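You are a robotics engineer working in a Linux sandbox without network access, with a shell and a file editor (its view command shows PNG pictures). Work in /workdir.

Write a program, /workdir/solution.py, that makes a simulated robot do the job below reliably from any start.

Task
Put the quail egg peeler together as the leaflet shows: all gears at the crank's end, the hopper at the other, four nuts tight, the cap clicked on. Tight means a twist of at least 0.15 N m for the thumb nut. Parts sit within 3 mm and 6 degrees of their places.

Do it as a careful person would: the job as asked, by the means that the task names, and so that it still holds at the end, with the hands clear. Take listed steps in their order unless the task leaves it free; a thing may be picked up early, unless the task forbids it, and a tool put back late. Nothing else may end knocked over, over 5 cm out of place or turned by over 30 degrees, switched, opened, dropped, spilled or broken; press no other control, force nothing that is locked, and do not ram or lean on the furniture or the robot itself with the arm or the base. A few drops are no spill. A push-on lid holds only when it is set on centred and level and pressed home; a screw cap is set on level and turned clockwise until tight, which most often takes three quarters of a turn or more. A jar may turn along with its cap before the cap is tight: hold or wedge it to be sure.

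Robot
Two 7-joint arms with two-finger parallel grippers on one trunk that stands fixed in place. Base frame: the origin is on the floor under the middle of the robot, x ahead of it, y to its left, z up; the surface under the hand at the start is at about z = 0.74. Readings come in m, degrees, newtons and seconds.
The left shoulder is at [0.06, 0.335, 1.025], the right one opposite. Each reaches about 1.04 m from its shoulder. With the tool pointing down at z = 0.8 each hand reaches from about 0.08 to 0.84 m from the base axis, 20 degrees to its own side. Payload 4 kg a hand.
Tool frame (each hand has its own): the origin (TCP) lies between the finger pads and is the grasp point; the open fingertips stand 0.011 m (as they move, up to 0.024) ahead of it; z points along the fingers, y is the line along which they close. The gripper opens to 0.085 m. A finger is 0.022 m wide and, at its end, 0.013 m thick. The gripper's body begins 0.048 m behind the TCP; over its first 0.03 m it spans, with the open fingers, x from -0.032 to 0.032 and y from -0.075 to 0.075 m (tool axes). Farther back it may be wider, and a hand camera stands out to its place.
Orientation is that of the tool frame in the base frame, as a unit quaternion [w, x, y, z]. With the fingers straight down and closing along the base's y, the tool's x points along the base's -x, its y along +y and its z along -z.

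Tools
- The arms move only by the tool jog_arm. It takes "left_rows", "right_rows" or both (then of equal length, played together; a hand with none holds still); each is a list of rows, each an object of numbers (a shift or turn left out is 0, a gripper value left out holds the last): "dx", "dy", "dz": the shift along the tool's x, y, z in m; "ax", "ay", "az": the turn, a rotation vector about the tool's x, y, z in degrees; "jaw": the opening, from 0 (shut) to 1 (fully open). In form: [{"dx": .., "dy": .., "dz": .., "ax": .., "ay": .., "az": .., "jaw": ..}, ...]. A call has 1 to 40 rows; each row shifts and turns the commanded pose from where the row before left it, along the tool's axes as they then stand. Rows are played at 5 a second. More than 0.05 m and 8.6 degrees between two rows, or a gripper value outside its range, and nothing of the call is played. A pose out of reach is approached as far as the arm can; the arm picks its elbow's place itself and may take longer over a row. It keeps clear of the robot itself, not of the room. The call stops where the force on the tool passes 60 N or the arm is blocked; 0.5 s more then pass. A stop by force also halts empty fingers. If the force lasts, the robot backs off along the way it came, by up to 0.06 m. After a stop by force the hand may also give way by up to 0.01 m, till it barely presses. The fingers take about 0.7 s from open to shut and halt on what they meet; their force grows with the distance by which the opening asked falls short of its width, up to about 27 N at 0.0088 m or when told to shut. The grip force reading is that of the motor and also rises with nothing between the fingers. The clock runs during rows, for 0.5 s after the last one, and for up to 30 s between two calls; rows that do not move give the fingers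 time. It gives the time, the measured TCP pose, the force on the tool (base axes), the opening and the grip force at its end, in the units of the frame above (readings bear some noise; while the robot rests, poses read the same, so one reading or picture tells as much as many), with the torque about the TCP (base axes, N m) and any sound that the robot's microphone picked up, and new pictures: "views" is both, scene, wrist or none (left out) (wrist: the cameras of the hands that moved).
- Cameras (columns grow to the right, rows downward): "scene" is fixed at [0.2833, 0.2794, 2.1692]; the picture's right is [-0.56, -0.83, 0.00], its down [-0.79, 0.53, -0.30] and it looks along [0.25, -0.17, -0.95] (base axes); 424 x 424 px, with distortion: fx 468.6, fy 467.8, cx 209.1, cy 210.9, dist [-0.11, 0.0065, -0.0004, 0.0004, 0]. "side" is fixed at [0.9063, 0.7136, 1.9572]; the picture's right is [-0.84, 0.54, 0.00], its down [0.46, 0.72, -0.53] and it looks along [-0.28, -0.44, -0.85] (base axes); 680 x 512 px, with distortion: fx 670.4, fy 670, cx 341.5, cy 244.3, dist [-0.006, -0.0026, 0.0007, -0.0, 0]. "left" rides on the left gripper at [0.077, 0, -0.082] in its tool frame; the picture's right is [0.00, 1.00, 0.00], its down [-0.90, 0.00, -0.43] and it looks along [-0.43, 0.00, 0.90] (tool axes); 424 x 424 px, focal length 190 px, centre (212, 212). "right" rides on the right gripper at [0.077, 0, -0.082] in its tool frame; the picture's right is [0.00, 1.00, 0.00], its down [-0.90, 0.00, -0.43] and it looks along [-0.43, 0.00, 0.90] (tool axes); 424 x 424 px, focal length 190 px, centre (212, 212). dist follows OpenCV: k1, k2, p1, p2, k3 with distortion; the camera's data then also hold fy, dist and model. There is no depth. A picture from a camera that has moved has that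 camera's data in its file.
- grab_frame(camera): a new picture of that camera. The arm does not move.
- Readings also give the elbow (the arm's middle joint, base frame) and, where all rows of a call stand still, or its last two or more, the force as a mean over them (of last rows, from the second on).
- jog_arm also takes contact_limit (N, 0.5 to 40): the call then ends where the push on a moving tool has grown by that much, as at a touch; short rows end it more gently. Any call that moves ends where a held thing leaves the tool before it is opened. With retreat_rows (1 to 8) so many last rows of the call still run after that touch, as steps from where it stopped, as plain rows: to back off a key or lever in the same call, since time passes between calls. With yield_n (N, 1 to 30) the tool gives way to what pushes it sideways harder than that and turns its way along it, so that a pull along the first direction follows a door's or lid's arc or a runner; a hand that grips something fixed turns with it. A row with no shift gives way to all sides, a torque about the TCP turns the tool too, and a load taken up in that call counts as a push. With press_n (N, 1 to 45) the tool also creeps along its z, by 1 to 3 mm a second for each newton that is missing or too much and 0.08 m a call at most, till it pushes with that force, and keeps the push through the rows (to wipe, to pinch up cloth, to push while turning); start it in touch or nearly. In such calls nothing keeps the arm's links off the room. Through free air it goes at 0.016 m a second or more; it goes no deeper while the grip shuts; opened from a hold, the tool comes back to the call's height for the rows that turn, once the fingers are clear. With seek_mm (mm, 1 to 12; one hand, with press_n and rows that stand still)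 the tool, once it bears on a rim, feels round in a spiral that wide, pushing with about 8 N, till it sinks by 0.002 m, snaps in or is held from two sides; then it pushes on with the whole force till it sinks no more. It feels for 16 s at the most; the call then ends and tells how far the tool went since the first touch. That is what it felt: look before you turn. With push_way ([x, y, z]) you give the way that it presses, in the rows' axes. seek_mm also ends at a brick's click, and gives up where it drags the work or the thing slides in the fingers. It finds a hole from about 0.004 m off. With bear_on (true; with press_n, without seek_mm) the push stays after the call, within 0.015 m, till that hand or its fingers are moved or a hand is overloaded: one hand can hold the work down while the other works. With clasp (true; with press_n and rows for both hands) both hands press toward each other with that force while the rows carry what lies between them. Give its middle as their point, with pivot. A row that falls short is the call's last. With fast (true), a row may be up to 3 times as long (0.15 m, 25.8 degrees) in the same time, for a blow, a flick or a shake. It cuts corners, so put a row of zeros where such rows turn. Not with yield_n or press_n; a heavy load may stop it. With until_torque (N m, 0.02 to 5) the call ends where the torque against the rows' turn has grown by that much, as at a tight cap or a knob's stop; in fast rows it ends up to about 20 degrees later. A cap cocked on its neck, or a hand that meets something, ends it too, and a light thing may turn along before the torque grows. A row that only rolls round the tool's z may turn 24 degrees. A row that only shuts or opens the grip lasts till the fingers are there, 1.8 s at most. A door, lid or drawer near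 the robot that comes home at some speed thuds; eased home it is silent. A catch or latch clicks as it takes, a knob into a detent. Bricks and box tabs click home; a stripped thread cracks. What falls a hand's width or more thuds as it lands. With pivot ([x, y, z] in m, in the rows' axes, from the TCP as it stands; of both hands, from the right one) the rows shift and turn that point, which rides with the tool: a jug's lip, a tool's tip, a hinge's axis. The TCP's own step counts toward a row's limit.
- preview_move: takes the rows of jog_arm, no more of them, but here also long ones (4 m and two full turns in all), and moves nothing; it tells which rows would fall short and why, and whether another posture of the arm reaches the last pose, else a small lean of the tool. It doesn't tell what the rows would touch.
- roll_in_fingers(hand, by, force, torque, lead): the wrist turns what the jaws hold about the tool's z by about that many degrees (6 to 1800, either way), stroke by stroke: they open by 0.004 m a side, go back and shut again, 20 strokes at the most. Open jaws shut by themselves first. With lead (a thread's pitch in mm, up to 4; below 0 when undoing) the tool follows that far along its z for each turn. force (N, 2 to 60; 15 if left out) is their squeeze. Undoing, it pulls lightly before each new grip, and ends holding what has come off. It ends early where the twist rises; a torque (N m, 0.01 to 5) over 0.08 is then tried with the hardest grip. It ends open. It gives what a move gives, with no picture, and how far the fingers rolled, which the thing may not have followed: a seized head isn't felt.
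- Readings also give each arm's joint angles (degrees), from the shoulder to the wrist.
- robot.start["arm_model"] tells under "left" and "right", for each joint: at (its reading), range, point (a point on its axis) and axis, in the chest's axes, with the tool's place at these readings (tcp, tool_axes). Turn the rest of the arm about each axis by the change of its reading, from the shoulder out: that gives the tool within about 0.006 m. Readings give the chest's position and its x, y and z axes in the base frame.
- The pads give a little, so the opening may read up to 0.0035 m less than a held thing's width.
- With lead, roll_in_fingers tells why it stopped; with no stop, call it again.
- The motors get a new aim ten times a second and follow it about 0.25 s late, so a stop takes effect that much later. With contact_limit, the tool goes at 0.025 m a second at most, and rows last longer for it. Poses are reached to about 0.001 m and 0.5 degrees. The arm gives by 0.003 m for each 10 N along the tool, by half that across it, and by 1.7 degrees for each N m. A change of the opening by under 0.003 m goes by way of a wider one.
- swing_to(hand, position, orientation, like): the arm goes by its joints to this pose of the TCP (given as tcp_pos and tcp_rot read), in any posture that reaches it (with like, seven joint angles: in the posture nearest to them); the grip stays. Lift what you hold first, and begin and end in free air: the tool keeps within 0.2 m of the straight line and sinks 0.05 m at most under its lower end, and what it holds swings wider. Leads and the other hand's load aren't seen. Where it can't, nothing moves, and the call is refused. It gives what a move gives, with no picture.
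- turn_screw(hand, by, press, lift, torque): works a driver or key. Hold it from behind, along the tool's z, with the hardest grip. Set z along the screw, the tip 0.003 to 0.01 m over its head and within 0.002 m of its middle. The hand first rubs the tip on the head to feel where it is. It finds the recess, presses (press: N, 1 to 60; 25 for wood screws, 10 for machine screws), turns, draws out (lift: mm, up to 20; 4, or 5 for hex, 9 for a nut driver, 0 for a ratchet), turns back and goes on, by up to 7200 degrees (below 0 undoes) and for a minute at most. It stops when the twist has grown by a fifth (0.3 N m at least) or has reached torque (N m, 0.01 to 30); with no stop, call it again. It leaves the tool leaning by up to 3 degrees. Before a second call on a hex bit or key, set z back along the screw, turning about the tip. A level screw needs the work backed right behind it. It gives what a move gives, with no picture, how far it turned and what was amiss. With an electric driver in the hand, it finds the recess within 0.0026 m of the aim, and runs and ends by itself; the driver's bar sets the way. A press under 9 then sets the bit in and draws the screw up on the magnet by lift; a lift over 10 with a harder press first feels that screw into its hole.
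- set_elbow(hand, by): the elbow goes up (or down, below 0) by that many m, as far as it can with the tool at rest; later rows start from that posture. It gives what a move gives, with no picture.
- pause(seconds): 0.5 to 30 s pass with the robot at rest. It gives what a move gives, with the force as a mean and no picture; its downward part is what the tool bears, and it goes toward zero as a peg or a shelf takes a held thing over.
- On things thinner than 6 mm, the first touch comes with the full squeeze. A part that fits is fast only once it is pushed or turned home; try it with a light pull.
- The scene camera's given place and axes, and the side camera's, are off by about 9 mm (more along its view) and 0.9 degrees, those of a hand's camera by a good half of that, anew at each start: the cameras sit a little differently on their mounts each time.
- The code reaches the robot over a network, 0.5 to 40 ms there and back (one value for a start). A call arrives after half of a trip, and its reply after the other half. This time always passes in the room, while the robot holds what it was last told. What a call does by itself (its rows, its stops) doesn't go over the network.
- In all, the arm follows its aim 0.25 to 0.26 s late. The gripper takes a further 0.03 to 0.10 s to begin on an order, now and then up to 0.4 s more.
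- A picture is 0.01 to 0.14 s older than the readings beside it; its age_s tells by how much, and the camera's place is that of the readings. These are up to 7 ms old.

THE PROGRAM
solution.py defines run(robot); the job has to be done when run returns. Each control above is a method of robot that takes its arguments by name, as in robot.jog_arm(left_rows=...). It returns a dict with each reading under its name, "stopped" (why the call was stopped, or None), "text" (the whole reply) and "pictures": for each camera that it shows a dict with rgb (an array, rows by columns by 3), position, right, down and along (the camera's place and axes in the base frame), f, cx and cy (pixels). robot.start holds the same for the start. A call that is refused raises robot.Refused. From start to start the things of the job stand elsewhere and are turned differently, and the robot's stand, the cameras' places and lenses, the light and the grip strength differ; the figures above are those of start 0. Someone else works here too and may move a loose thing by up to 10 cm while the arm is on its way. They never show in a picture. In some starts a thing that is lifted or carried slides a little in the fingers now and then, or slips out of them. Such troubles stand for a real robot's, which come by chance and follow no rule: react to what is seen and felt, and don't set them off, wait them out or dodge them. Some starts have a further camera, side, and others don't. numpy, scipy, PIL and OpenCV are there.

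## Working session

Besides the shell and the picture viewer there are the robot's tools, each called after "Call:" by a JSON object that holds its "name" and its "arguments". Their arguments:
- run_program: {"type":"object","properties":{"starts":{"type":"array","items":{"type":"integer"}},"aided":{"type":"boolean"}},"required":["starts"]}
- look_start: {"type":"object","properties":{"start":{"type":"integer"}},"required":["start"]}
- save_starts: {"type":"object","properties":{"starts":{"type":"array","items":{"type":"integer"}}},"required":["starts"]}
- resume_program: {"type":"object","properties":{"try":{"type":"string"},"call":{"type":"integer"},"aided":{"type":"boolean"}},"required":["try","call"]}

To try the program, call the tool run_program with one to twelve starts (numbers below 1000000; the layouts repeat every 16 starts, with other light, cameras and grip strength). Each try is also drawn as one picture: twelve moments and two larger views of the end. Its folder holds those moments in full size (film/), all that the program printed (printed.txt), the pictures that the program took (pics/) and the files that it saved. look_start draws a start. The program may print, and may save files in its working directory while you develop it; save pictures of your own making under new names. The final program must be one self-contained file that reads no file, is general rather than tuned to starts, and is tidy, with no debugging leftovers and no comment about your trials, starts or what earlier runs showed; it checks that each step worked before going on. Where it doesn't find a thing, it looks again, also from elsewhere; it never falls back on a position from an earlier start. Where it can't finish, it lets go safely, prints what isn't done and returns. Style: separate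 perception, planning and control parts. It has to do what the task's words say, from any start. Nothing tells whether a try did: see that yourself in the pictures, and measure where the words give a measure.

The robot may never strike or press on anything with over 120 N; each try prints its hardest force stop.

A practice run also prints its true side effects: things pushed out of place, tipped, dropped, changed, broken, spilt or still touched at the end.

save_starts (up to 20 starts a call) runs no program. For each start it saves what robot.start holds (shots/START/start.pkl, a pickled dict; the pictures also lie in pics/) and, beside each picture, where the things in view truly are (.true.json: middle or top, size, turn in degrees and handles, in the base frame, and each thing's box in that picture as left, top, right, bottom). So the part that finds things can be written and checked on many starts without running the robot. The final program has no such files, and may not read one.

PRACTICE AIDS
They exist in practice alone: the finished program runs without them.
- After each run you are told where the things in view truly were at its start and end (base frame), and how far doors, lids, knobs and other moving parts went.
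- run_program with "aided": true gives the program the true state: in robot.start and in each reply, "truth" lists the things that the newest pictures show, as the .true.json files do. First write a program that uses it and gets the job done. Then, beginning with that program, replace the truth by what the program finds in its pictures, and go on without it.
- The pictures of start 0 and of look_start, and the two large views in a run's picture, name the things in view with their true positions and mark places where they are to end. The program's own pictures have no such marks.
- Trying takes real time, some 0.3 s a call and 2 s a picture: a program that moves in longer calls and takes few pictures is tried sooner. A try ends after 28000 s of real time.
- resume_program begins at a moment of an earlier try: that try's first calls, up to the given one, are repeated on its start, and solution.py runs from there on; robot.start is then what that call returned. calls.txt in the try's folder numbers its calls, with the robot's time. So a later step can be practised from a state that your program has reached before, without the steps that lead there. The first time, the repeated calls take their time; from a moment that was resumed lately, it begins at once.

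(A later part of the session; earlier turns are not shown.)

```bash
cd /workdir && ls -la . src dev && wc -l src/*.py && cat src/a_geometry.py src/b_shapes.py
```

```text
.:
total 76
drwxr-xr-x 10 agent agent  4096 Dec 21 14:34 .
drwxr-xr-x 22 root  root   4096 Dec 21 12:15 ..
drwx------  3 agent agent  4096 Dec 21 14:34 .config
drwxr-xr-x  2 agent agent  4096 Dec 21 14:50 dev
drwxr-xr-x  2 agent agent  4096 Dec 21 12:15 pics
drwxr-xr-x 25 agent agent  4096 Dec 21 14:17 runs
drwxr-xr-x 18 agent agent  4096 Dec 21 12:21 shots
-rw-r--r--  1 agent agent 34873 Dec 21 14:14 solution.py
drwxr-xr-x  2 agent agent  4096 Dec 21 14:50 src
drwxr-xr-x  3 agent agent  4096 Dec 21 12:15 start0
drwxr-xr-x  2 agent agent  4096 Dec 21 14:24 v

dev:
total 4944
drwxr-xr-x  2 agent agent    4096 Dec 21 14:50 .
drwxr-xr-x 10 agent agent    4096 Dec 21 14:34 ..
-rw-r--r--  1 agent agent    3572 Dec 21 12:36 base.py
-rw-r--r--  1 agent agent    3625 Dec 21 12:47 cal0.py
-rw-r--r--  1 agent agent     293 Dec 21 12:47 cal_start0.pkl
-rw-r--r--  1 agent agent 4812600 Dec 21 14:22 colours.npy
-rw-r--r--  1 agent agent    2009 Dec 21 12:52 dims.py
-rw-r--r--  1 agent agent     777 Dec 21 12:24 e1.py
-rw-r--r--  1 agent agent    1103 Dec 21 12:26 e2.py
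-rw-r--r--  1 agent agent    2175 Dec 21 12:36 e3.py
-rw-r--r--  1 agent agent   31362 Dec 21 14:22 fits13.pkl
-rw-r--r--  1 agent agent    3436 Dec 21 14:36 found_1.pkl
-rw-r--r--  1 agent agent    3436 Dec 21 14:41 found_10.pkl
-rw-r--r--  1 agent agent    3436 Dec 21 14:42 found_11.pkl
-rw-r--r--  1 agent agent    3436 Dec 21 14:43 found_14.pkl
-rw-r--r--  1 agent agent    3436 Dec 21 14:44 found_15.pkl
-rw-r--r--  1 agent agent    3436 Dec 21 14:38 found_2.pkl
-rw-r--r--  1 agent agent    3436 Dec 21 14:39 found_3.pkl
-rw-r--r--  1 agent agent    3436 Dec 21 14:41 found_4.pkl
-rw-r--r--  1 agent agent    3436 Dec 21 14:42 found_5.pkl
-rw-r--r--  1 agent agent    3436 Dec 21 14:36 found_6.pkl
-rw-r--r--  1 agent agent    3436 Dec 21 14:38 found_7.pkl
-rw-r--r--  1 agent agent    3436 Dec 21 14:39 found_9.pkl
-rw-r--r--  1 agent agent    6032 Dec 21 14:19 lib.py
-rw-r--r--  1 agent agent    1921 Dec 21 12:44 meas.py
-rwxr-xr-x  1 agent agent     139 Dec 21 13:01 mk.sh
-rw-r--r--  1 agent agent    1198 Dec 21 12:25 mont.py
-rw-r--r--  1 agent agent     507 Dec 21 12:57 mounts0.pkl
-rw-r--r--  1 agent agent    4093 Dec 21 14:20 mounts13.pkl
-rw-r--r--  1 agent agent     365 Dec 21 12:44 t1.py
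-rw-r--r--  1 agent agent    1313 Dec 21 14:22 t10.py
-rw-r--r--  1 agent agent    1707 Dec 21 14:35 t11.py
-rw-r--r--  1 agent agent     787 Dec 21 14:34 t12.py
-rw-r--r--  1 agent agent     520 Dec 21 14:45 t13.py
-rw-r--r--  1 agent agent     736 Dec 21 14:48 t14.py
-rw-r--r--  1 agent agent    2492 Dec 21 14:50 t15.py
-rw-r--r--  1 agent agent     610 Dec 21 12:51 t2.py
-rw-r--r--  1 agent agent    1750 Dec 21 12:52 t3.py
-rw-r--r--  1 agent agent     748 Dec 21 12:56 t4.py
-rw-r--r--  1 agent agent    2600 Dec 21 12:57 t5.py
-rw-r--r--  1 agent agent     287 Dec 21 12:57 t6.py
-rw-r--r--  1 agent agent    2934 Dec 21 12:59 t7.py
-rw-r--r--  1 agent agent     934 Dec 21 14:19 t8.py
-rw-r--r--  1 agent agent    1664 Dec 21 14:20 t9.py
-rw-r--r--  1 agent agent    1021 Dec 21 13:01 x1.py
-rw-r--r--  1 agent agent    1856 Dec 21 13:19 x2.py
-rw-r--r--  1 agent agent    1069 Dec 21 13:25 x3.py
-rw-r--r--  1 agent agent     658 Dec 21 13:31 x4.py
-rw-r--r--  1 agent agent    1705 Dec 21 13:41 x5.py
-rw-r--r--  1 agent agent    1903 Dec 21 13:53 x6.py
-rw-r--r--  1 agent agent    2275 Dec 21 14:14 x7.py
-rw-r--r--  1 agent agent    9047 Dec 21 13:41 xbase.py

src:
total 76
drwxr-xr-x  2 agent agent  4096 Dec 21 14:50 .
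drwxr-xr-x 10 agent agent  4096 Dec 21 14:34 ..
-rw-r--r--  1 agent agent 12180 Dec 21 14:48 a_geometry.py
-rw-r--r--  1 agent agent  6092 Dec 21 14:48 b_shapes.py
-rw-r--r--  1 agent agent 11520 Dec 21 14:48 c_vision.py
-rw-r--r--  1 agent agent 10898 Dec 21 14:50 d_search.py
-rw-r--r--  1 agent agent  3428 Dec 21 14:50 e_reach.py
-rw-r--r--  1 agent agent 13375 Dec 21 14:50 f_planner.py
-rw-r--r--  1 agent agent  3086 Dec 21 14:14 g_control.py
  258 src/a_geometry.py
  160 src/b_shapes.py
  213 src/c_vision.py
  218 src/d_search.py
   63 src/e_reach.py
  233 src/f_planner.py
   84 src/g_control.py
 1229 total
"""Puts the quail egg peeler together in the order of its leaflet.

The file has five parts: geometry (poses and the shapes of the parts),
perception (fitting those shapes to the hand cameras' pictures), planning
(grips, reach and free room), control (moving the arms) and the job itself.
Lengths are in metres and angles in degrees; only the shapes are drawn in mm.
"""
import functools
import itertools
import math
from collections import namedtuple

import cv2
import numpy as np
from scipy.spatial.transform import Rotation

# =============================================================================
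# Geometry
# =============================================================================

MM = 0.001
X, Y, Z = np.eye(3)
DOWN = np.diag([-1.0, 1.0, -1.0])


def unit(v):
    v = np.asarray(v, float)
    return v / np.maximum(np.linalg.norm(v, axis=-1, keepdims=True), 1e-12)


def turn(axis, degrees):
    """The rotation matrix about an axis."""
    return cv2.Rodrigues(unit(axis) * math.radians(degrees))[0]


def rotvec(rot):
    """The rotation vector of a matrix, in degrees."""
    return Rotation.from_matrix(rot).as_rotvec(degrees=True)


def angle(a, b):
    return math.degrees(math.acos(np.clip(unit(a) @ unit(b), -1, 1)))


def align(a, b):
    """The least rotation that takes the direction a to b."""
    axis = np.cross(a, b)
    if np.linalg.norm(axis) < 1e-9:
        axis = np.cross(a, X if abs(unit(a)[0]) < 0.9 else Y)
    return turn(axis, angle(a, b))


def heading(v):
    return math.degrees(math.atan2(v[1], v[0]))


def wrap(degrees):
    return (degrees + 180) % 360 - 180


class Pose:
    """A rigid transform."""

    def __init__(self, pos=(0, 0, 0), rot=None):
        self.pos = np.array(pos, float)
        self.rot = np.eye(3) if rot is None else np.array(rot, float)

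    def __matmul__(self, other):
        return Pose(self.pos + self.rot @ other.pos, self.rot @ other.rot)

    def __call__(self, points):
        return np.asarray(points) @ self.rot.T + self.pos

    def inv(self):
        return Pose(-self.rot.T @ self.pos, self.rot.T)

    def shifted(self, by):
        return Pose(self.pos + by, self.rot)

    def turned(self, rot, about=None):
        about = self.pos if about is None else about
        return Pose(about + rot @ (self.pos - about), rot @ self.rot)

    def toward(self, other, share):
        step = cv2.Rodrigues(np.radians(rotvec(self.rot.T @ other.rot)) * share)[0]
        return Pose(self.pos + (other.pos - self.pos) * share, self.rot @ step)

    def gap(self, other):
        """Distance and angle to another pose."""
        return (float(np.linalg.norm(other.pos - self.pos)),
                float(np.linalg.norm(rotvec(self.rot.T @ other.rot))))


def at(x=0.0, y=0.0, z=0.0, yaw=0.0):
    """A level pose, given in mm."""
    return Pose(np.array([x, y, z]) * MM, turn(Z, yaw))


class Shape:
    """A union of convex solids, with sample points on its edges and its skin."""

    def __init__(self):
        self.hulls, self.corners, self.hull_colour = [], [], []
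        self.edges, self.limbs, self.skin = [], [], []

    def _solid(self, normals, points, corners, colour):
        normals = unit(normals)
        self.hulls.append(np.c_[normals, -(normals * points).sum(1) * MM])
        self.corners.append(np.array(corners) * MM)
        self.hull_colour.append(colour)

    def _edge(self, point, tangent, n1, n2, bevel, colour):
        self.edges.append([*(point * MM), *tangent, *n1, *n2, bevel * MM, len(self.hulls) - 1, colour])

    def _line(self, a, b, n1, n2, bevel, colour):
        length = np.linalg.norm(b - a)
        count = round(length / (4 if length < 60 else 6))
        for t in (np.arange(count) + 0.5) / max(count, 1):
            self._edge(a + (b - a) * t, (b - a) / length, n1, n2, bevel, colour)

    def _face(self, corners, normal, colour):
        a, u, v = corners[0], corners[1] - corners[0], corners[-1] - corners[0]
        sides = np.linalg.norm(u), np.linalg.norm(v)
        if min(sides) >= 5:
            nu, nv = (max(1, round(s / max(7, math.sqrt(sides[0] * sides[1]) / 7))) for s in sides)
            for i, j in itertools.product(range(nu), range(nv)):
                self.skin.append([*((a + u * (i + 0.5) / nu + v * (j + 0.5) / nv) * MM), *normal, colour])

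    def prism(self, outline, low, high, colour, axes=(X, Y, Z), bevel=0.4):
        """A convex, anticlockwise outline in the first two axes, drawn out along the third."""
        u, v, w = axes
        ring = np.array([a * u + b * v for a, b in outline])
        after = np.roll(ring, -1, 0)
        sides = unit(np.cross(after - ring, np.cross(u, v)))
        self._solid(np.r_[sides, [w, -w]], np.r_[ring, [w * high, w * low]],
                    np.r_[ring + w * low, ring + w * high], colour)
        for a, b, side, before in zip(ring, after, sides, np.roll(sides, 1, 0)):
            self._line(a + w * high, b + w * high, side, w, bevel, colour)
            self._line(a + w * low, b + w * low, side, -w, bevel, colour)
            self._line(a + w * low, a + w * high, side, before, bevel, colour)
            self._face([a + w * low, b + w * low, a + w * high], side, colour)
        inner = np.array([[f([p[k] for p in outline]) for k in (0, 1)] for f in (min, max)])
        (a0, b0), (a1, b1) = inner
        for level, normal in ((high, w), (low, -w)):
            self._face([a * u + b * v + w * level for a, b in ((a0, b0), (a1, b0), (a0, b1))], normal, colour)

    def box(self, xs, ys, zs, colour, **style):
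        (x0, x1), (y0, y1) = sorted(xs), sorted(ys)
        self.prism([(x0, y0), (x1, y0), (x1, y1), (x0, y1)], min(zs), max(zs), colour, **style)

    def _circle(self, centre, axis, radius, n1, n2, bevel, colour):
        """A round edge; its two normals are given as (outward, along the axis)."""
        for out in self._spokes(axis, int(np.clip(radius * 2.4, 12, 40))):
            self._edge(centre + out * radius, np.cross(axis, out), out * n1[0] + axis * n1[1],
                       out * n2[0] + axis * n2[1], bevel, colour)

    @staticmethod
    def _spokes(axis, count):
        u = unit(np.cross(axis, Y))
        t = np.arange(count)[:, None] * 2 * math.pi / count
        return np.cos(t) * u + np.sin(t) * np.cross(axis, u)

    def round(self, radii, span, colour, centre=(0, 0, 0), axis=Z, bore=0.0, rims=(True, True), bevel=0.4):
        """A cylinder or a cone, with one or two radii, over a span of its axis."""
        (r0, r1), (h0, h1), centre = np.broadcast_to(radii, 2), span, np.array(centre, float)
        slope = (r1 - r0) / (h1 - h0)
        side, spokes = unit([1, -slope]), self._spokes(axis, 12)
        low, high = centre + axis * h0, centre + axis * h1
        self._solid(np.r_[spokes * side[0] + axis * side[1], [axis, -axis]],
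                    np.r_[low + spokes * r0 * 0.96, [high, low]],
                    np.r_[low + spokes * r0, high + spokes * r1], colour)
        for end, radius, way, shown in ((low, r0, -1, rims[0]), (high, r1, 1, rims[1])):
            if shown:
                self._circle(end, axis, radius, side, (0, way), bevel, colour)
                if bore:
                    self._circle(end, axis, bore, (0, way), (0, way), 0, colour)
                if radius - bore > 3.5:
                    self.skin += [[*((end + s * (radius + bore) / 2) * MM), *(axis * way), colour] for s in spokes]
        count = max(2, round((h1 - h0) / 4))
        for k in range(count):
            t = (k + 0.5) / count
            mid, radius = low + (high - low) * t, r0 + (r1 - r0) * t
            self.limbs.append([*(mid * MM), *axis, radius * MM, slope, len(self.hulls) - 1, colour])
            if radius > 5 and k % 2 == count // 2 % 2:
                self.skin += [[*((mid + s * radius) * MM), *(s * side[0] + axis * side[1]), colour] for s in spokes]

    def hole(self, centre, axis, radius, colour):
        self._circle(np.array(centre, float), axis, radius, (0, 1), (0, 1), 0, colour)

    def finish(self):
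        """Freezes the shape and drops the samples that lie where two solids join."""
        self.planes = np.concatenate(self.hulls).astype(np.float32)
        self.firsts = np.cumsum([0] + [len(h) for h in self.hulls[:-1]])
        self.points = np.concatenate(self.corners)
        self.low, self.high = self.points.min(0), self.points.max(0)
        self.middle = (self.low + self.high) / 2
        self.radius = float(np.linalg.norm(self.points - self.middle, axis=1).max())
        edges, skin, self.limbs = np.array(self.edges), np.array(self.skin), np.array(self.limbs).reshape(-1, 10)
        p, n1, n2 = edges[:, :3], edges[:, 6:9], edges[:, 9:12]
        joined = np.zeros(len(p), bool)
        for probe in (n1 - n2, n2 - n1, n1 + n2):
            inside = self.depths(p + unit(probe) * 0.4 * MM) < 0
            inside[np.arange(len(p)), edges[:, 13].astype(int)] = False
            joined |= (inside & (np.array(self.hull_colour) == edges[:, 14:15])).any(1)
        self.edges = edges[~joined]
        self.skin = skin[self.depths(skin[:, :3] + skin[:, 3:6] * MM).min(1) > 0]
        self.cloud = np.r_[self.points, self.edges[:, :3], self.skin[:, :3]]
        return self

    def depths(self, points):
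        """How far each point lies outside each solid (below 0: inside)."""
        heights = points.astype(np.float32) @ self.planes[:, :3].T + self.planes[:, 3]
        return np.maximum.reduceat(heights, self.firsts, axis=1)

    def distance(self, points, limit):
        """How near the nearest of some points comes to the shape, up to a limit."""
        points = points[((points > self.low - limit) & (points < self.high + limit)).all(1)]
        return float(self.depths(points).min(initial=limit))

    def blocks(self, points, eye):
        """Which of the sight lines from the points to the eye pass through the shape."""
        rays = eye - points
        share = np.clip(((self.middle - points) * rays).sum(1) / (rays * rays).sum(1), 0, 1)
        near = np.linalg.norm(points + rays * share[:, None] - self.middle, axis=1) < self.radius
        hidden = np.zeros(len(points), bool)
        if near.any():
            height = points[near].astype(np.float32) @ self.planes[:, :3].T + self.planes[:, 3]
            rise = rays[near].astype(np.float32) @ self.planes[:, :3].T
            cross = -height / np.where(np.abs(rise) < 1e-9, 1e-9, rise)
            enter = np.maximum.reduceat(np.where(rise < -1e-9, cross, 0), self.firsts, axis=1)
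            leave = np.minimum.reduceat(np.where(rise < -1e-9, 1, cross), self.firsts, axis=1)
            hidden[near] = (np.maximum(enter, 0) < np.minimum(leave, 1)).any(1)
        return hidden

    def outline(self, eye):
        """The edge samples that face an eye: points, tangents, outward ways, whether each is
        a silhouette, and the solids and colours they belong to."""
        e, m = self.edges, self.limbs
        p, t, n1, n2 = e[:, :3], e[:, 3:6], e[:, 6:9], e[:, 9:12]
        sight = unit(eye - p)
        f1, f2 = (n1 * sight).sum(1), (n2 * sight).sum(1)
        rim = np.minimum(f1, f2) < 0.03
        mid, across = unit(n1 + n2), unit(np.cross(t, sight))
        out = np.where(rim[:, None], across * np.sign((across * mid).sum(1))[:, None], mid)
        p = p + (out - mid / (mid * n1).sum(1)[:, None]) * e[:, 12:13]
        keep = (np.maximum(f1, f2) > 0.03) & (np.abs((t * sight).sum(1)) < 0.97)
        found = [(p[keep], t[keep], out[keep], rim[keep], e[keep, 13:15])]
        centre, axis, radius, slope = m[:, :3], m[:, 3:6], m[:, 6:7], m[:, 7:8]
        along = ((eye - centre) * axis).sum(1, keepdims=True)
        flat = eye - centre - along * axis
        cos = (radius + slope * along) / np.maximum(np.linalg.norm(flat, axis=1, keepdims=True), 1e-9)
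        keep = np.abs(cos[:, 0]) < 0.85
        for way in (-1, 1):
            out = unit(flat) * cos + np.cross(axis, unit(flat)) * way * np.sqrt(np.clip(1 - cos ** 2, 0, 1))
            found.append(((centre + out * radius)[keep], unit(axis + slope * out)[keep], out[keep],
                          np.ones(keep.sum(), bool), m[keep, 8:10]))
        return [np.concatenate(column) for column in zip(*found)]


GREEN, YELLOW, WHITE, ORANGE, STEEL, BRASS, CLEAR, BLUE, BLACK, RED, WOOD = range(11)
SIGNS = (-1, 1)
STUD_X, STUD_Y, STUD_TOP = 85.0, 68.0, 98.0
POST_X, POST_TOP, POST_FOOT = 124.0, 132.0, 60.0
FLOOR, RIM, RING_X = 10.0, 48.0, -40.0
TABLE, BOARD = 0.74, 0.008


def housing_shape():
    s = Shape()
    s.box((-110, 110), (-56, 56), (7, FLOOR), GREEN)
    for sx in SIGNS:
        s.box((-110, 110), (52 * sx, 55.8 * sx), (FLOOR, RIM), GREEN)
        s.box((106 * sx, 110 * sx), (-52, 52), (FLOOR, RIM), GREEN)
        s.box((-70, 70), (57.3 * sx, 61 * sx), (40, 54.5), GREEN)
        for sy in SIGNS:
            for rib in (76.5, 93.5):
                s.box(((rib - 2) * sx, (rib + 2) * sx), (46.2 * sy, 52 * sy), (FLOOR, RIM), GREEN)
            s.box((74 * sx, 96 * sx), (56 * sy, 78 * sy), (3.6, RIM), GREEN, bevel=3)
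            s.round(12.9, (0, 3.6), BLACK, (STUD_X * sx, STUD_Y * sy, 0), rims=(True, False))
            s.round(2.85, (RIM, STUD_TOP), STEEL, (STUD_X * sx, STUD_Y * sy, 0), rims=(False, True), bevel=1.8)
    s.box((110, 140), (-18, 18), (4, POST_FOOT), GREEN, bevel=3.5)
    s.round(3.9, (POST_FOOT, POST_TOP), STEEL, (POST_X, 0, 0), rims=(False, True), bevel=2.2)
    return s.finish()


def basket_shape():
    s = Shape()
    s.box((-73, 73), (-50.5, 50.5), (0, 3), YELLOW)
    for way in SIGNS:
        s.box((-73, 73), (47.7 * way, 50.5 * way), (3, 22), YELLOW)
        s.box((70.2 * way, 73 * way), (-47.7, 47.7), (3, 22), YELLOW)
    s.box((-25, 25), (-4.6, 4.6), (3, 34), YELLOW, bevel=1)
    return s.finish()


def plate_shape():
    s = Shape()
    s.box((-51.5, 51.5), (-6, 6), (0, 45.5), WHITE)
    s.box((-23.6, 23.6), (-6, 6), (45.5, 53.5), WHITE)
    for a, b, foot in ((-51.5, -30.4, 45.5), (-23.6, -3.4, 53.5), (3.4, 23.6, 53.5), (30.4, 51.5, 45.5)):
        left, right = (2 if abs(end) > 50 else 3 for end in (a, b))
        s.prism([(a, foot), (b, foot), (b, 66 - right), (b - right, 66), (a + left, 66), (a, 66 - left)],
                -6, 6, WHITE, axes=(X, Z, Y))
    return s.finish()


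def shaft_shape(colour, radius):
    s = Shape()
    s.round(radius, (-76, 76), colour, axis=X, bevel=1)
    s.round(3, (-96, -76), STEEL, axis=X, rims=(True, False))
    s.round(3, (76, 94), STEEL, axis=X, rims=(False, False))
    s.round(14.2, (94, 102), BLACK, axis=X)
    return s.finish()


def bar_shape():
    s = Shape()
    s.prism([(-74, -9), (74, -9), (78, -5), (78, 5), (74, 9), (-74, 9), (-78, 5), (-78, -5)], 0, 8, STEEL)
    for way in SIGNS:
        s.hole((STUD_Y * way, 0, 8), Z, 3.7, STEEL)
        s.hole((STUD_Y * way, 0, 0), -Z, 3.7, STEEL)
    return s.finish()


def nut_shape():
    s = Shape()
    s.round(6, (0, 4), BRASS, rims=(True, False))
    s.round(11.6, (4, 14), BRASS, bore=3.7)
    return s.finish()


def hood_shape():
    s = Shape()
    s.box((-73.5, 73.5), (-56, 56), (49.2, 52.2), CLEAR)
    for way in SIGNS:
        s.box((-73.5, 73.5), (52.7 * way, 56 * way), (0, 49.2), CLEAR)
    s.round(23, (52.2, 68), WHITE, (RING_X, 0, 0), bore=18.1)
    return s.finish()


def hopper_shape():
    s = Shape()
    s.round(17.1, (0, 15.5), BLUE, rims=(True, False))
    s.round((22, 29), (15.5, 36), BLUE, rims=(True, False))
    s.round(29, (36, 46.8), BLUE, bore=26, rims=(False, True))
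    return s.finish()


def gear_shape():
    s = Shape()
    s.round(9.7, (0, 22), BLACK, bore=4.6, rims=(True, False))
    s.round(25.8, (22, 27), BLACK)
    s.round(9.8, (27, 48), BLACK, bore=4.6, rims=(False, True))
    return s.finish()


def crank_shape():
    s = Shape()
    s.round(10.8, (0, 14), RED, bore=4.4)
    s.box((8, 60), (-6.7, 6.7), (0, 6), RED)
    s.round(8.8, (6, 35.5), RED, (52, 0, 0), rims=(False, True))
    s.round((8.8, 5), (35.5, 38), RED, (52, 0, 0), rims=(False, False))
    return s.finish()


def cap_shape():
    s = Shape()
    s.round(9, (0, 14.2), WHITE)
    s.round((9, 5.1), (14.2, 17.2), WHITE, rims=(False, True))
    return s.finish()


def board_shape():
    s = Shape()
    s.box((-164, 164), (-124, 124), (0, BOARD / MM), WOOD)
    return s.finish()


CAMERA = Pose((0.077, 0, -0.082), turn(Y, -25.5) @ turn(Z, 90))


def finger_tip(width):
    """How far the fingertips stand ahead of the TCP at an opening."""
    return math.sqrt(0.0575 ** 2 - (width / 2 - 0.0057) ** 2) - 0.033


@functools.lru_cache(maxsize=None)
def gripper_shape(opening, margin=0, camera=False):
    """The gripper in its tool frame at an opening in mm, grown by a margin in mm."""
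    s, half, tip, m = Shape(), opening / 2, finger_tip(opening * MM) / MM, margin

    def link(a, b, radius, reach):
        ring = [(np.array(end) + (radius + m) * np.array([math.cos(t), math.sin(t)]))
                for end in (a, b) for t in np.arange(8) * math.pi / 4]
        s.prism(cv2.convexHull(np.float32(ring))[:, 0].astype(float), -reach - m, reach + m, BLACK, axes=(Y, Z, X))

    for way in SIGNS:
        s.box((-11 - m, 11 + m), (half * way, (half + 7 + m) * way), (tip - 38, tip + m), BLACK)
        s.box((-8 - m, 8 + m), (half * way, (half + 13 + m) * way), (tip - 45, tip - 1 + m), BLACK)
        inner, outer = ((half + 7.5) * way, tip - 44.5), ((half + 25.5) * way, tip - 51)
        link(inner, outer, 6.5, 13.5)
        link(inner, (13.2 * way, -77.5), 6, 19.5)
        link(outer, ((55 + half / 6) * way, -63.5 - half * 0.56), 6.5, 13.5)
    s.box((-32 - m, 32 + m), (-42 - m, 42 + m), (-140, -63 + m), BLACK)
    if camera:
        s.box((32, 100), (-45, 45), (-135, -65), BLACK)
    return s.finish()


SHAPES = {'housing': housing_shape(), 'basket': basket_shape(), 'plate': plate_shape(),
          'roller': shaft_shape(ORANGE, 10), 'worm': shaft_shape(WHITE, 10.5), 'bar': bar_shape(),
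          'nut': nut_shape(), 'hood': hood_shape(), 'hopper': hopper_shape(), 'gear': gear_shape(),
          'crank': crank_shape(), 'cap': cap_shape(), 'board': board_shape()}

# The axis about which a round part may be turned freely, and the parts that look the same half turned.
ROUND = {'roller': X, 'worm': X, 'nut': Z, 'hopper': Z, 'gear': Z, 'cap': Z}
TWO_WAY = ('basket', 'plate', 'bar', 'board')
```

```bash
cd /workdir && cat src/c_vision.py
```

```text
# =============================================================================
# Perception
# =============================================================================

# The ranges of hue, saturation and value in which the parts' colours show.
PAINTS = {GREEN: ((68, 125), (0.18, 0.6), (0.15, 1)), YELLOW: ((37, 52), (0.48, 1), (0.3, 1)),
          WHITE: ((15, 70), (0, 0.26), (0.5, 1)), ORANGE: ((10, 18), (0.58, 1), (0.25, 1)),
          STEEL: ((0, 70), (0, 0.12), (0.5, 1)), BRASS: ((36, 70), (0.1, 1), (0.28, 1)),
          BLUE: ((200, 235), (0.33, 1), (0.1, 0.8)), BLACK: ((-180, 180), (0, 0.3), (0, 0.52)),
          RED: ((-5, 13), (0.48, 1), (0.22, 1)), WOOD: ((15, 32), (0.33, 0.75), (0.15, 0.9))}


class Body:
    """A thing of a known kind; its pose counts from the room, a hand or another body."""

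    def __init__(self, kind, pose, parent=None):
        self.kind, self.shape, self.pose, self.parent = kind, SHAPES[kind], pose, parent
        self.views = []

    def place(self, tools=None):
        """The pose in the base frame, given the poses of the hands."""
        return self.frame(tools) @ self.pose

    def attach(self, parent, tools=None):
        """Gives the body another parent and leaves it where it is."""
        place, self.parent, self.views = self.place(tools), parent, []
        self.pose = self.frame(tools).inv() @ place

    def frame(self, tools=None):
        if self.parent is None:
            return Pose()
        return tools[self.parent] if isinstance(self.parent, str) else self.parent.place(tools)


class View:
    """A hand camera's picture, with the state of both hands when it was taken."""

    def __init__(self, picture, hand, tools, widths, mounts):
        self.hand, self.tools, self.mounts = hand, dict(tools), mounts
        self.image = cv2.GaussianBlur(picture['rgb'].astype(np.float32), (0, 0), 0.6)
        u, _, vt = np.linalg.svd(np.c_[picture['right'], picture['down'], picture['along']])
        self.given = Pose(picture['position'], u @ vt)
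        self.focal, self.centre = picture['f'], np.array([picture['cx'], picture['cy']]) - 0.5
        self.size = np.array(self.image.shape[1::-1])
        self.grippers = [(gripper_shape(round(widths[h] / MM), 1), tools[h]) for h in tools]
        self.layers = {}

    @property
    def camera(self):
        return self.given @ self.mounts[self.hand]

    def project(self, points):
        """Pixels and depths of points of the base frame."""
        camera = self.camera
        local = (points - camera.pos) @ camera.rot
        depth = np.maximum(local[..., 2], 1e-3)
        return local[..., :2] / depth[..., None] * self.focal + self.centre, depth

    def rays(self, pixels):
        flat = (np.asarray(pixels, float) - self.centre) / self.focal
        return unit(np.concatenate([flat, np.ones(flat.shape[:-1] + (1,))], -1) @ self.camera.rot.T)

    def sees(self, points, bodies, margin=3):
        """Which points lie in the picture with neither a body nor a gripper before them."""
        pixels, depth = self.project(points)
        seen = (depth > 0.02) & (pixels > margin).all(1) & (pixels < self.size - 1 - margin).all(1)
        eye = self.camera.pos
        for shape, pose in self.grippers + [(b.shape, b.place(self.tools)) for b in bodies]:
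            back = pose.inv()
            seen[seen] = ~shape.blocks(back(points[seen]), back(eye))
        return seen

    def read(self, layer, pixels):
        """The values of a picture-sized layer at pixels given as rows by columns by 2."""
        return cv2.remap(layer, pixels.astype(np.float32), None, cv2.INTER_LINEAR, borderMode=cv2.BORDER_REPLICATE)

    def paint(self, colour):
        """A layer that tells how well each pixel goes with a colour, from 0 to 1."""
        if colour not in self.layers:
            hue, sat, value = np.moveaxis(cv2.cvtColor(self.image / 255, cv2.COLOR_RGB2HSV), 2, 0)
            hues, sats, values = PAINTS[colour]
            off = [(np.abs(wrap(hue - np.mean(hues))) - np.ptp(hues) / 2) * np.maximum(sat - 0.06, 0) / 2.5,
                   np.maximum(sats[0] - sat, sat - sats[1]) / 0.06,
                   np.maximum(values[0] - value, value - values[1]) / 0.08]
            self.layers[colour] = np.exp(-sum(np.maximum(o, 0) ** 2 for o in off) / 2).astype(np.float32)
        return self.layers[colour]

    def ridges(self, reach):
        """Eight layers that tell how clear an edge of each direction is within reach pixels."""
        if ('ridges', reach) not in self.layers:
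            gx, gy = (cv2.Sobel(self.image, cv2.CV_32F, *order) / 8 for order in ((1, 0), (0, 1)))
            total, layers = (gx * gx + gy * gy).sum(2) + 1e-3, []
            for t in np.arange(8) * math.pi / 8:
                energy = ((gx * math.cos(t) + gy * math.sin(t)) ** 2).sum(2)
                clear = np.minimum(np.sqrt(energy) / 9, 1) * (energy / total) ** 3
                layers.append(sum(cv2.dilate(clear, np.ones((2 * r + 1, 2 * r + 1))) for r in (reach // 2, reach)) / 2)
            self.layers['ridges', reach] = np.array(layers)
        return self.layers['ridges', reach]

    def skin(self, body, others):
        """The skin samples of a body that the view shows: points in the body's frame, and colours."""
        pose, skin = body.place(self.tools), body.shape.skin
        eye = pose.inv()(self.camera.pos)
        skin = skin[((unit(eye - skin[:, :3]) * skin[:, 3:6]).sum(1) > 0.25) & (skin[:, 6] != CLEAR)]
        solid = [b for b in others if b is not body and b.kind != 'hood'] + [body]
        skin = skin[self.sees(pose(skin[:, :3] + skin[:, 3:6] * MM), solid)]
        return skin[:, :3], skin[:, 6].astype(int)


class Trace:
    """The edge samples of one body that one view shows, and the picture's edges near them."""

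    def __init__(self, view, body, others):
        self.view, self.body = view, body
        pose = body.place(view.tools)
        points, tangents, out, rim, owner = body.shape.outline(pose.inv()(view.camera.pos))
        seen = view.sees(pose(points + out * 1.3 * MM), [body] + [b for b in others if b is not body])
        self.share = seen.mean() if len(seen) else 0.0
        self.points, self.tangents, self.out = points[seen], tangents[seen], out[seen]
        self.rim, self.solid, self.colour = rim[seen], owner[seen, 0].astype(int), owner[seen, 1].astype(int)

    def __len__(self):
        return len(self.points)

    def lay(self):
        """The samples' pixels, and their normals in the picture, pointing off the body."""
        pose = self.body.place(self.view.tools)
        pixels, ahead, aside = (self.view.project(pose(self.points + step * 1e-4))[0]
                                for step in (0, self.tangents, self.out))
        normals = unit((ahead - pixels)[:, ::-1] * [1, -1])
        return pixels, normals * np.where(((aside - pixels) * normals).sum(1) < 0, -1, 1)[:, None]

    def search(self, reach):
        """Finds the three best colour steps across each sample, up to reach pixels away."""
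        self.pixels, self.normals = self.lay()
        steps = np.arange(-reach - 1, reach + 1.01, 0.5)
        line = self.pixels[:, None] + self.normals[:, None] * steps[:, None]
        along = (self.normals[:, ::-1] * [1, -1])[:, None]
        profile = sum(self.view.read(self.view.image, line + along * k) for k in (-1, 0, 1)) / 3
        slope = np.linalg.norm(profile[:, 2:] - profile[:, :-2], axis=2)
        before, here, after = slope[:, :-2], slope[:, 1:-1], slope[:, 2:]
        strength = np.where((here > before) & (here >= after) & (here > 4), here, 0)
        offset = steps[2:-2] + 0.25 * (after - before) / np.maximum(2 * here - before - after, 1e-6)
        best = np.argsort(-strength, axis=1)[:, :3]
        self.offsets = np.take_along_axis(offset, best, 1)
        strength = np.take_along_axis(strength, best, 1)
        self.strengths = np.minimum(strength / 20, 1) * np.sqrt(strength / np.maximum(strength[:, :1], 1e-6))

    def errors(self, scale):
        """Each sample's distance to its likeliest edge, its weight, and its place as the camera has it."""
        camera = self.view.camera
        local = (self.body.place(self.view.tools)(self.points) - camera.pos) @ camera.rot
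        pixels = local[:, :2] / local[:, 2:] * self.view.focal + self.view.centre
        misses = self.offsets - ((pixels - self.pixels) * self.normals).sum(1)[:, None]
        weights = self.strengths / (1 + (misses / scale) ** 2) ** 2
        rows, best = np.arange(len(self)), weights.argmax(1)
        return misses[rows, best], weights[rows, best] * np.where(self.rim, 1, 0.5), local


def fit(views, bodies, slack, others=(), reaches=(5, 3, 2), mount_slack=None):
    """Moves the bodies till their edges lie on those of the pictures.

    slack gives, for each body, how far it may shift (mm) and turn (degrees) about the axes of
    its frame. With mount_slack the cameras' places on their mounts are fitted as well.
    """
    hands = sorted({v.hand for v in views}) if mount_slack else []
    mounts = views[0].mounts
    scales = np.repeat([MM, math.radians(1)], 3)
    prior = np.concatenate([1 / (np.array(s) * scales) ** 2 for s in list(slack) + [mount_slack] * len(hands)])
    gone = np.zeros(len(prior))
    scene = list(bodies) + [b for b in others if b not in bodies]
    for reach in reaches:
        traces = [(k, Trace(v, b, scene)) for k, b in enumerate(bodies) for v in views]
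        traces = [(k, t) for k, t in traces if len(t)]
        for _, trace in traces:
            trace.search(reach)
        for scale in np.array([1, 0.7, 0.5, 0.4, 0.35]) * reach:
            normal, pull = np.diag(prior), -prior * gone
            for k, trace in traces:
                view, body = trace.view, trace.body
                miss, weight, local = trace.errors(scale)
                rate = np.c_[trace.normals, -(trace.normals * local[:, :2]).sum(1) / local[:, 2]]
                rate *= view.focal / local[:, 2:]
                shift = rate @ view.camera.rot.T @ body.frame(view.tools).rot
                lever = (trace.points - body.shape.middle) @ body.pose.rot.T
                rows, columns = np.c_[shift, np.cross(lever, shift)], np.arange(6) + 6 * k
                if hands:
                    rows = np.c_[rows, -rate, -np.cross(local, rate)]
                    columns = np.r_[columns, np.arange(6) + 6 * (len(bodies) + hands.index(view.hand))]
                normal[np.ix_(columns, columns)] += rows.T @ (rows * weight[:, None])
                pull[columns] += rows.T @ (weight * miss)
            step = np.linalg.solve(normal, pull)
            gone += step
            step = step.reshape(-1, 6)
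            for body, move in zip(bodies, step):
                spin = cv2.Rodrigues(move[3:])[0]
                body.pose = body.pose.turned(spin, body.pose(body.shape.middle)).shifted(move[:3])
            for hand, move in zip(hands, step[len(bodies):]):
                mounts[hand] = mounts[hand] @ Pose(move[:3], cv2.Rodrigues(move[3:])[0])


def support(views, body, others=()):
    """The share of the body's visible outline that lies on edges, and the number of samples."""
    hits = count = 0
    for view in views:
        trace = Trace(view, body, others)
        if len(trace):
            trace.search(2)
            weight = np.where(trace.rim, 1, 0.4)
            hits += weight @ (np.minimum(trace.strengths * 2, 1) * np.exp(-trace.offsets ** 2 / 2)).max(1)
            count += weight.sum()
    return hits / max(count, 1), count
```

```bash
cd /workdir && cat src/d_search.py
```

```text
def colouring(views, body, others=()):
    """The share of the body's visible skin that has its colour; small patches count for more."""
    shares = {}
    for view in views:
        points, colours = view.skin(body, others)
        pixels = view.project(body.place(view.tools)(points))[0]
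        for colour in set(colours):
            shares.setdefault(colour, []).extend(view.read(view.paint(colour), pixels[None, colours == colour])[0])
    weights = [len(s) ** 0.5 for s in shares.values()]
    return (0.5 + sum(np.mean(s) * w for s, w in zip(shares.values(), weights))) / (1 + sum(weights))


def likeness(views, body, others=()):
    """How much the pictures look like the body at its place, from 0 to 1."""
    share, count = support(views, body, others)
    few = 0.03 * (len(body.shape.edges) + 2 * len(body.shape.limbs))
    share /= 0.88 if body.kind == 'worm' else 1  # its thread makes its outline wavy
    return share * count / (count + few) * min(0.3 + 0.85 * colouring(views, body, others), 1)


def refit(views, body, others, slack, wide_slack=None, moves=()):
    """Fits a body near its pose and, if that is not convincing, more freely and from other
    poses: moves holds the shifts and turns that lead to them. Returns its likeness."""
    before = body.pose
    fit(views, [body], [slack], others)
    best = likeness(views, body, others), body.pose
    if wide_slack and best[0] < 0.8:
        bar = best[0] + 0.04
        for move in [Pose(), *moves]:
            body.pose = before.turned(move.rot, before(body.shape.middle)).shifted(move.pos)
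            fit(views, [body], [wide_slack], others, reaches=(8, 5, 3, 2))
            rating = likeness(views, body, others)
            if rating > bar:
                bar, best = rating, (rating, body.pose)
            if rating > 0.82:
                break
    rating, body.pose = best
    return rating


def resting(kind, down, ground):
    """The pose of a thing that lies on the ground with one of its own directions pointing down."""
    rot = align(down, -Z)
    return Pose(Z * (ground - (SHAPES[kind].points @ rot[2]).min()), rot)


def spread(items, count):
    """The indices of at most so many items, evenly spaced."""
    return np.linspace(0, len(items) - 1, min(count, len(items))).astype(int)


def scan(view, kind, rest, allowed, others, block=40, budget=100):
    """Slides and turns a resting thing through a view. Returns scores with their poses."""
    shape, eye = SHAPES[kind], view.camera.pos
    skin = shape.skin[shape.skin[:, 6] != CLEAR]
    colour = np.bincount(skin[:, 6].astype(int)).argmax()
    skin = skin[skin[:, 6] == colour]
    rank = np.linalg.norm(skin[:, :3] - skin[:, :3].mean(0), axis=1) - 0.05 * skin[:, 3:6] @ rest.rot[2]
    anchor = rest(skin[rank.argmin(), :3])
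    size = shape.radius * view.focal / max(eye[2] - anchor[2], 0.05)
    step, paint = int(np.clip(size / 16, 1.5, 6) + 0.5), view.paint(colour)
    ridges = view.ridges(step)
    upright = abs(rest.rot[2, 2]) > 0.99
    span = 1 if upright and ROUND.get(kind) is Z else 180 if upright and kind in TWO_WAY else 360
    yaws = np.arange(0, span, np.clip(110 * step / size, 5, 30))

    pixels = np.mgrid[:view.size[0]:step, :view.size[1]:step].reshape(2, -1).T
    pixels = pixels[cv2.dilate(paint, np.ones((3, 3)))[pixels[:, 1], pixels[:, 0]] > 0.6]
    rays = view.rays(pixels)
    spots = eye + rays * (anchor[2] - eye[2]) / np.minimum(rays[:, 2:], -1e-3)
    keep = (rays[:, 2] < -0.45) & allowed(spots)
    keep[keep] = view.sees(spots[keep], [b for b in others if b.kind not in ('board', 'hood')])
    cells, spots = pixels[keep] // block @ [1, 100], spots[keep]
    inner = rest(skin[spread(skin, 20), :3]) - anchor
    ways = np.array([turn(Z, t) @ X for t in range(0, 360, 30)])
    outer = (rest(shape.points) - anchor)[(rest(shape.points) @ ways.T).argmax(0)] + ways * 0.008
    outer = np.r_[outer, (outer + np.roll(outer, 1, 0)) / 2] * [1, 1, 0]

    def tints(places, probes):
        return view.read(paint, view.project(places[:, None] + probes)[0]).mean(1)

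    options = []
    for cell, yaw in itertools.product(np.unique(cells), yaws):
        places, spin = spots[cells == cell], turn(Z, yaw)
        some = places[spread(places, 90)]
        options.append(((tints(some, inner @ spin.T) - 0.5 * tints(some, outer @ spin.T)).max(), places, spin))
    found = []
    for _, places, spin in sorted(options, key=lambda o: -o[0])[:budget]:
        tint = tints(places, inner @ spin.T)
        places, tint = places[tint > 0.45], tint[tint > 0.45]
        if not len(places):
            continue
        middle = places.mean(0)
        trace = Trace(view, Body(kind, Pose(middle - spin @ (anchor - rest.pos), spin @ rest.rot)), ())
        if len(trace) < 8:
            continue
        chosen = spread(trace, 90)
        normals, weight = trace.lay()[1][chosen], np.where(trace.rim[chosen], 1, 0.4)
        way = np.round(np.arctan2(normals[:, 1], normals[:, 0]) * 8 / math.pi).astype(int) % 8
        points = (places - middle)[:, None] + trace.body.pose(trace.points[chosen])
        column, row = np.moveaxis(np.round(view.project(points)[0]).clip(0, view.size - 1).astype(int), 2, 0)
        scores = ridges[way, row, column] @ weight / weight.sum() * np.sqrt(tint) * trace.share ** 0.3
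        found.append((scores.max(), trace.body.pose.shifted(places[scores.argmax()] - middle)))
    return found


def alike(kind, a, b, distance, degrees):
    """Whether two poses of a kind of thing look the same, within some bounds."""
    middle, axis = SHAPES[kind].middle, ROUND.get(kind)
    if axis is not None:
        turned = angle(a.rot @ axis, b.rot @ axis)
    else:
        turned = min(a.gap(b @ at(yaw=yaw))[1] for yaw in ((0, 180) if kind in TWO_WAY else (0,)))
    return np.linalg.norm(a(middle) - b(middle)) < distance and turned < degrees


def overlaps(body, others):
    """Whether the body would share its room with another one."""
    points = body.place()(body.shape.skin[:, :3] - body.shape.skin[:, 3:6] * 2 * MM)
    for other in others:
        if other is not body and other.kind != 'board' and not isinstance(other.parent, str):
            inside = other.shape.depths(other.place().inv()(points)).min(1) < 0
            if inside.mean() > 0.12:
                return True
    return False


def search(views, kind, allowed, others, downs=(-Z,), count=1, witnesses=()):
    """The bodies of a kind that the views show where allowed, best first, each with its likeness.
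    The witnesses are further views in which they are fitted and judged."""
    ground, slack = (TABLE, (8, 8, 3, 1, 1, 6)) if kind == 'housing' else (TABLE + BOARD, (6, 6, 5, 3, 3, 6))
    guesses = []
    for view, down in itertools.product(views, downs):
        taken = []
        for score, pose in sorted(scan(view, kind, resting(kind, down, ground), allowed, others), key=lambda f: -f[0]):
            if len(taken) < count + 2 and not any(alike(kind, pose, p, 0.012, 15) for _, p in taken):
                taken.append((score, pose))
        guesses += taken
    rated, views = [], list(views) + list(witnesses)
    for _, pose in sorted(guesses, key=lambda g: -g[0])[:6 + 4 * count]:
        if not any(alike(kind, pose, b.pose, 0.008, 8) and rating > 0.6 for rating, b in rated):
            body = Body(kind, pose)
            fit(views, [body], [slack], others, reaches=(8, 5, 3, 2))
            rated.append((likeness(views, body, others), body))
    best = []
    for rating, body in sorted(rated, key=lambda r: -r[0]):
        taken = [b for _, b in best]
        if not overlaps(body, list(others) + taken) and not any(alike(kind, body.pose, b.pose, 0.015, 181) for b in taken):
            best.append((rating, body))
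    return best


def find_boards(views, cell=0.004):
    """The two boards: oblongs of their size with wood inside and none around them."""
    x, y = np.meshgrid(np.arange(0.15, 1.05, cell), np.arange(-0.7, 0.8, cell))
    grid = np.stack([x, y, np.full(x.shape, TABLE + BOARD)], -1)
    wood = np.zeros(x.shape, np.float32)
    for view in views:
        pixels = view.project(grid)[0]
        seen = ((pixels > 0) & (pixels < view.size - 1)).all(2) & (view.rays(pixels)[..., 2] < -0.5)
        wood = np.maximum(wood, view.read(view.paint(WOOD), pixels) * seen)
    u, v = np.mgrid[-60:61, -60:61][::-1] * cell
    scores, yaws = [], range(-90, 90, 2)
    for yaw in yaws:
        local = np.stack([u, v, 0 * u], -1) @ turn(Z, yaw)
        beyond = (np.abs(local) - SHAPES['board'].high)[..., :2].max(2)
        inside, border, around = beyond < 0, (beyond < 0) & (beyond > -0.02), (beyond > 0.002) & (beyond < 0.02)
        kernel = inside / inside.sum() + border / border.sum() - 3 * around / around.sum()
        scores.append(cv2.filter2D(wood, -1, kernel.astype(np.float32), borderType=cv2.BORDER_CONSTANT))
    scores, boards = np.array(scores), []
    while len(boards) < 2 and scores.max() > 0.4:
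        k, row, column = np.unravel_index(scores.argmax(), scores.shape)
        boards.append(Body('board', Pose((x[row, column], y[row, column], TABLE), turn(Z, yaws[k]))))
        scores[:, np.hypot(x - x[row, column], y - y[row, column]) < 0.3] = 0
    return boards


def outline_of(*placed):
    """The convex outline, seen from above, of some shapes with their poses."""
    return cv2.convexHull(np.float32(np.concatenate([pose(shape.points)[:, :2] for shape, pose in placed])))[:, 0]


def beyond(outline, points):
    """How far points lie outside a convex outline (below 0: inside)."""
    normals = unit((np.roll(outline, -1, 0) - outline)[:, ::-1] * [1, -1])
    normals *= np.sign(((outline - outline.mean(0)) * normals).sum(1))[:, None]
    return (np.asarray(points)[..., :2] @ normals.T - (outline * normals).sum(1)).max(-1)


class Scene:
    """What is known of the things on the table."""

    def __init__(self):
        self.housing, self.boards, self.rack, self.parts = None, [], None, []

    def bodies(self, *without):
        return [b for b in [self.housing] + self.boards + self.parts if b is not None and b not in without]

    def standing(self, *without):
        """The bodies that are not in a hand."""
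        return [b for b in self.bodies(*without) if not isinstance(b.parent, str)]

    def loose(self, kind=None):
        return [b for b in self.parts if b.parent is None and kind in (None, b.kind)]

    def fitted(self, kind):
        return [b for b in self.parts if b.parent is self.housing and b.kind == kind]

    def bench(self):
        """The outline of the two boards and the table between them."""
        return outline_of(*((b.shape, b.pose) for b in self.boards))

    def ground(self, points):
        """The level of the highest ground under some points."""
        under = any((beyond(outline_of((b.shape, b.pose)), points) < 0).any() for b in self.boards)
        return TABLE + BOARD * under
```

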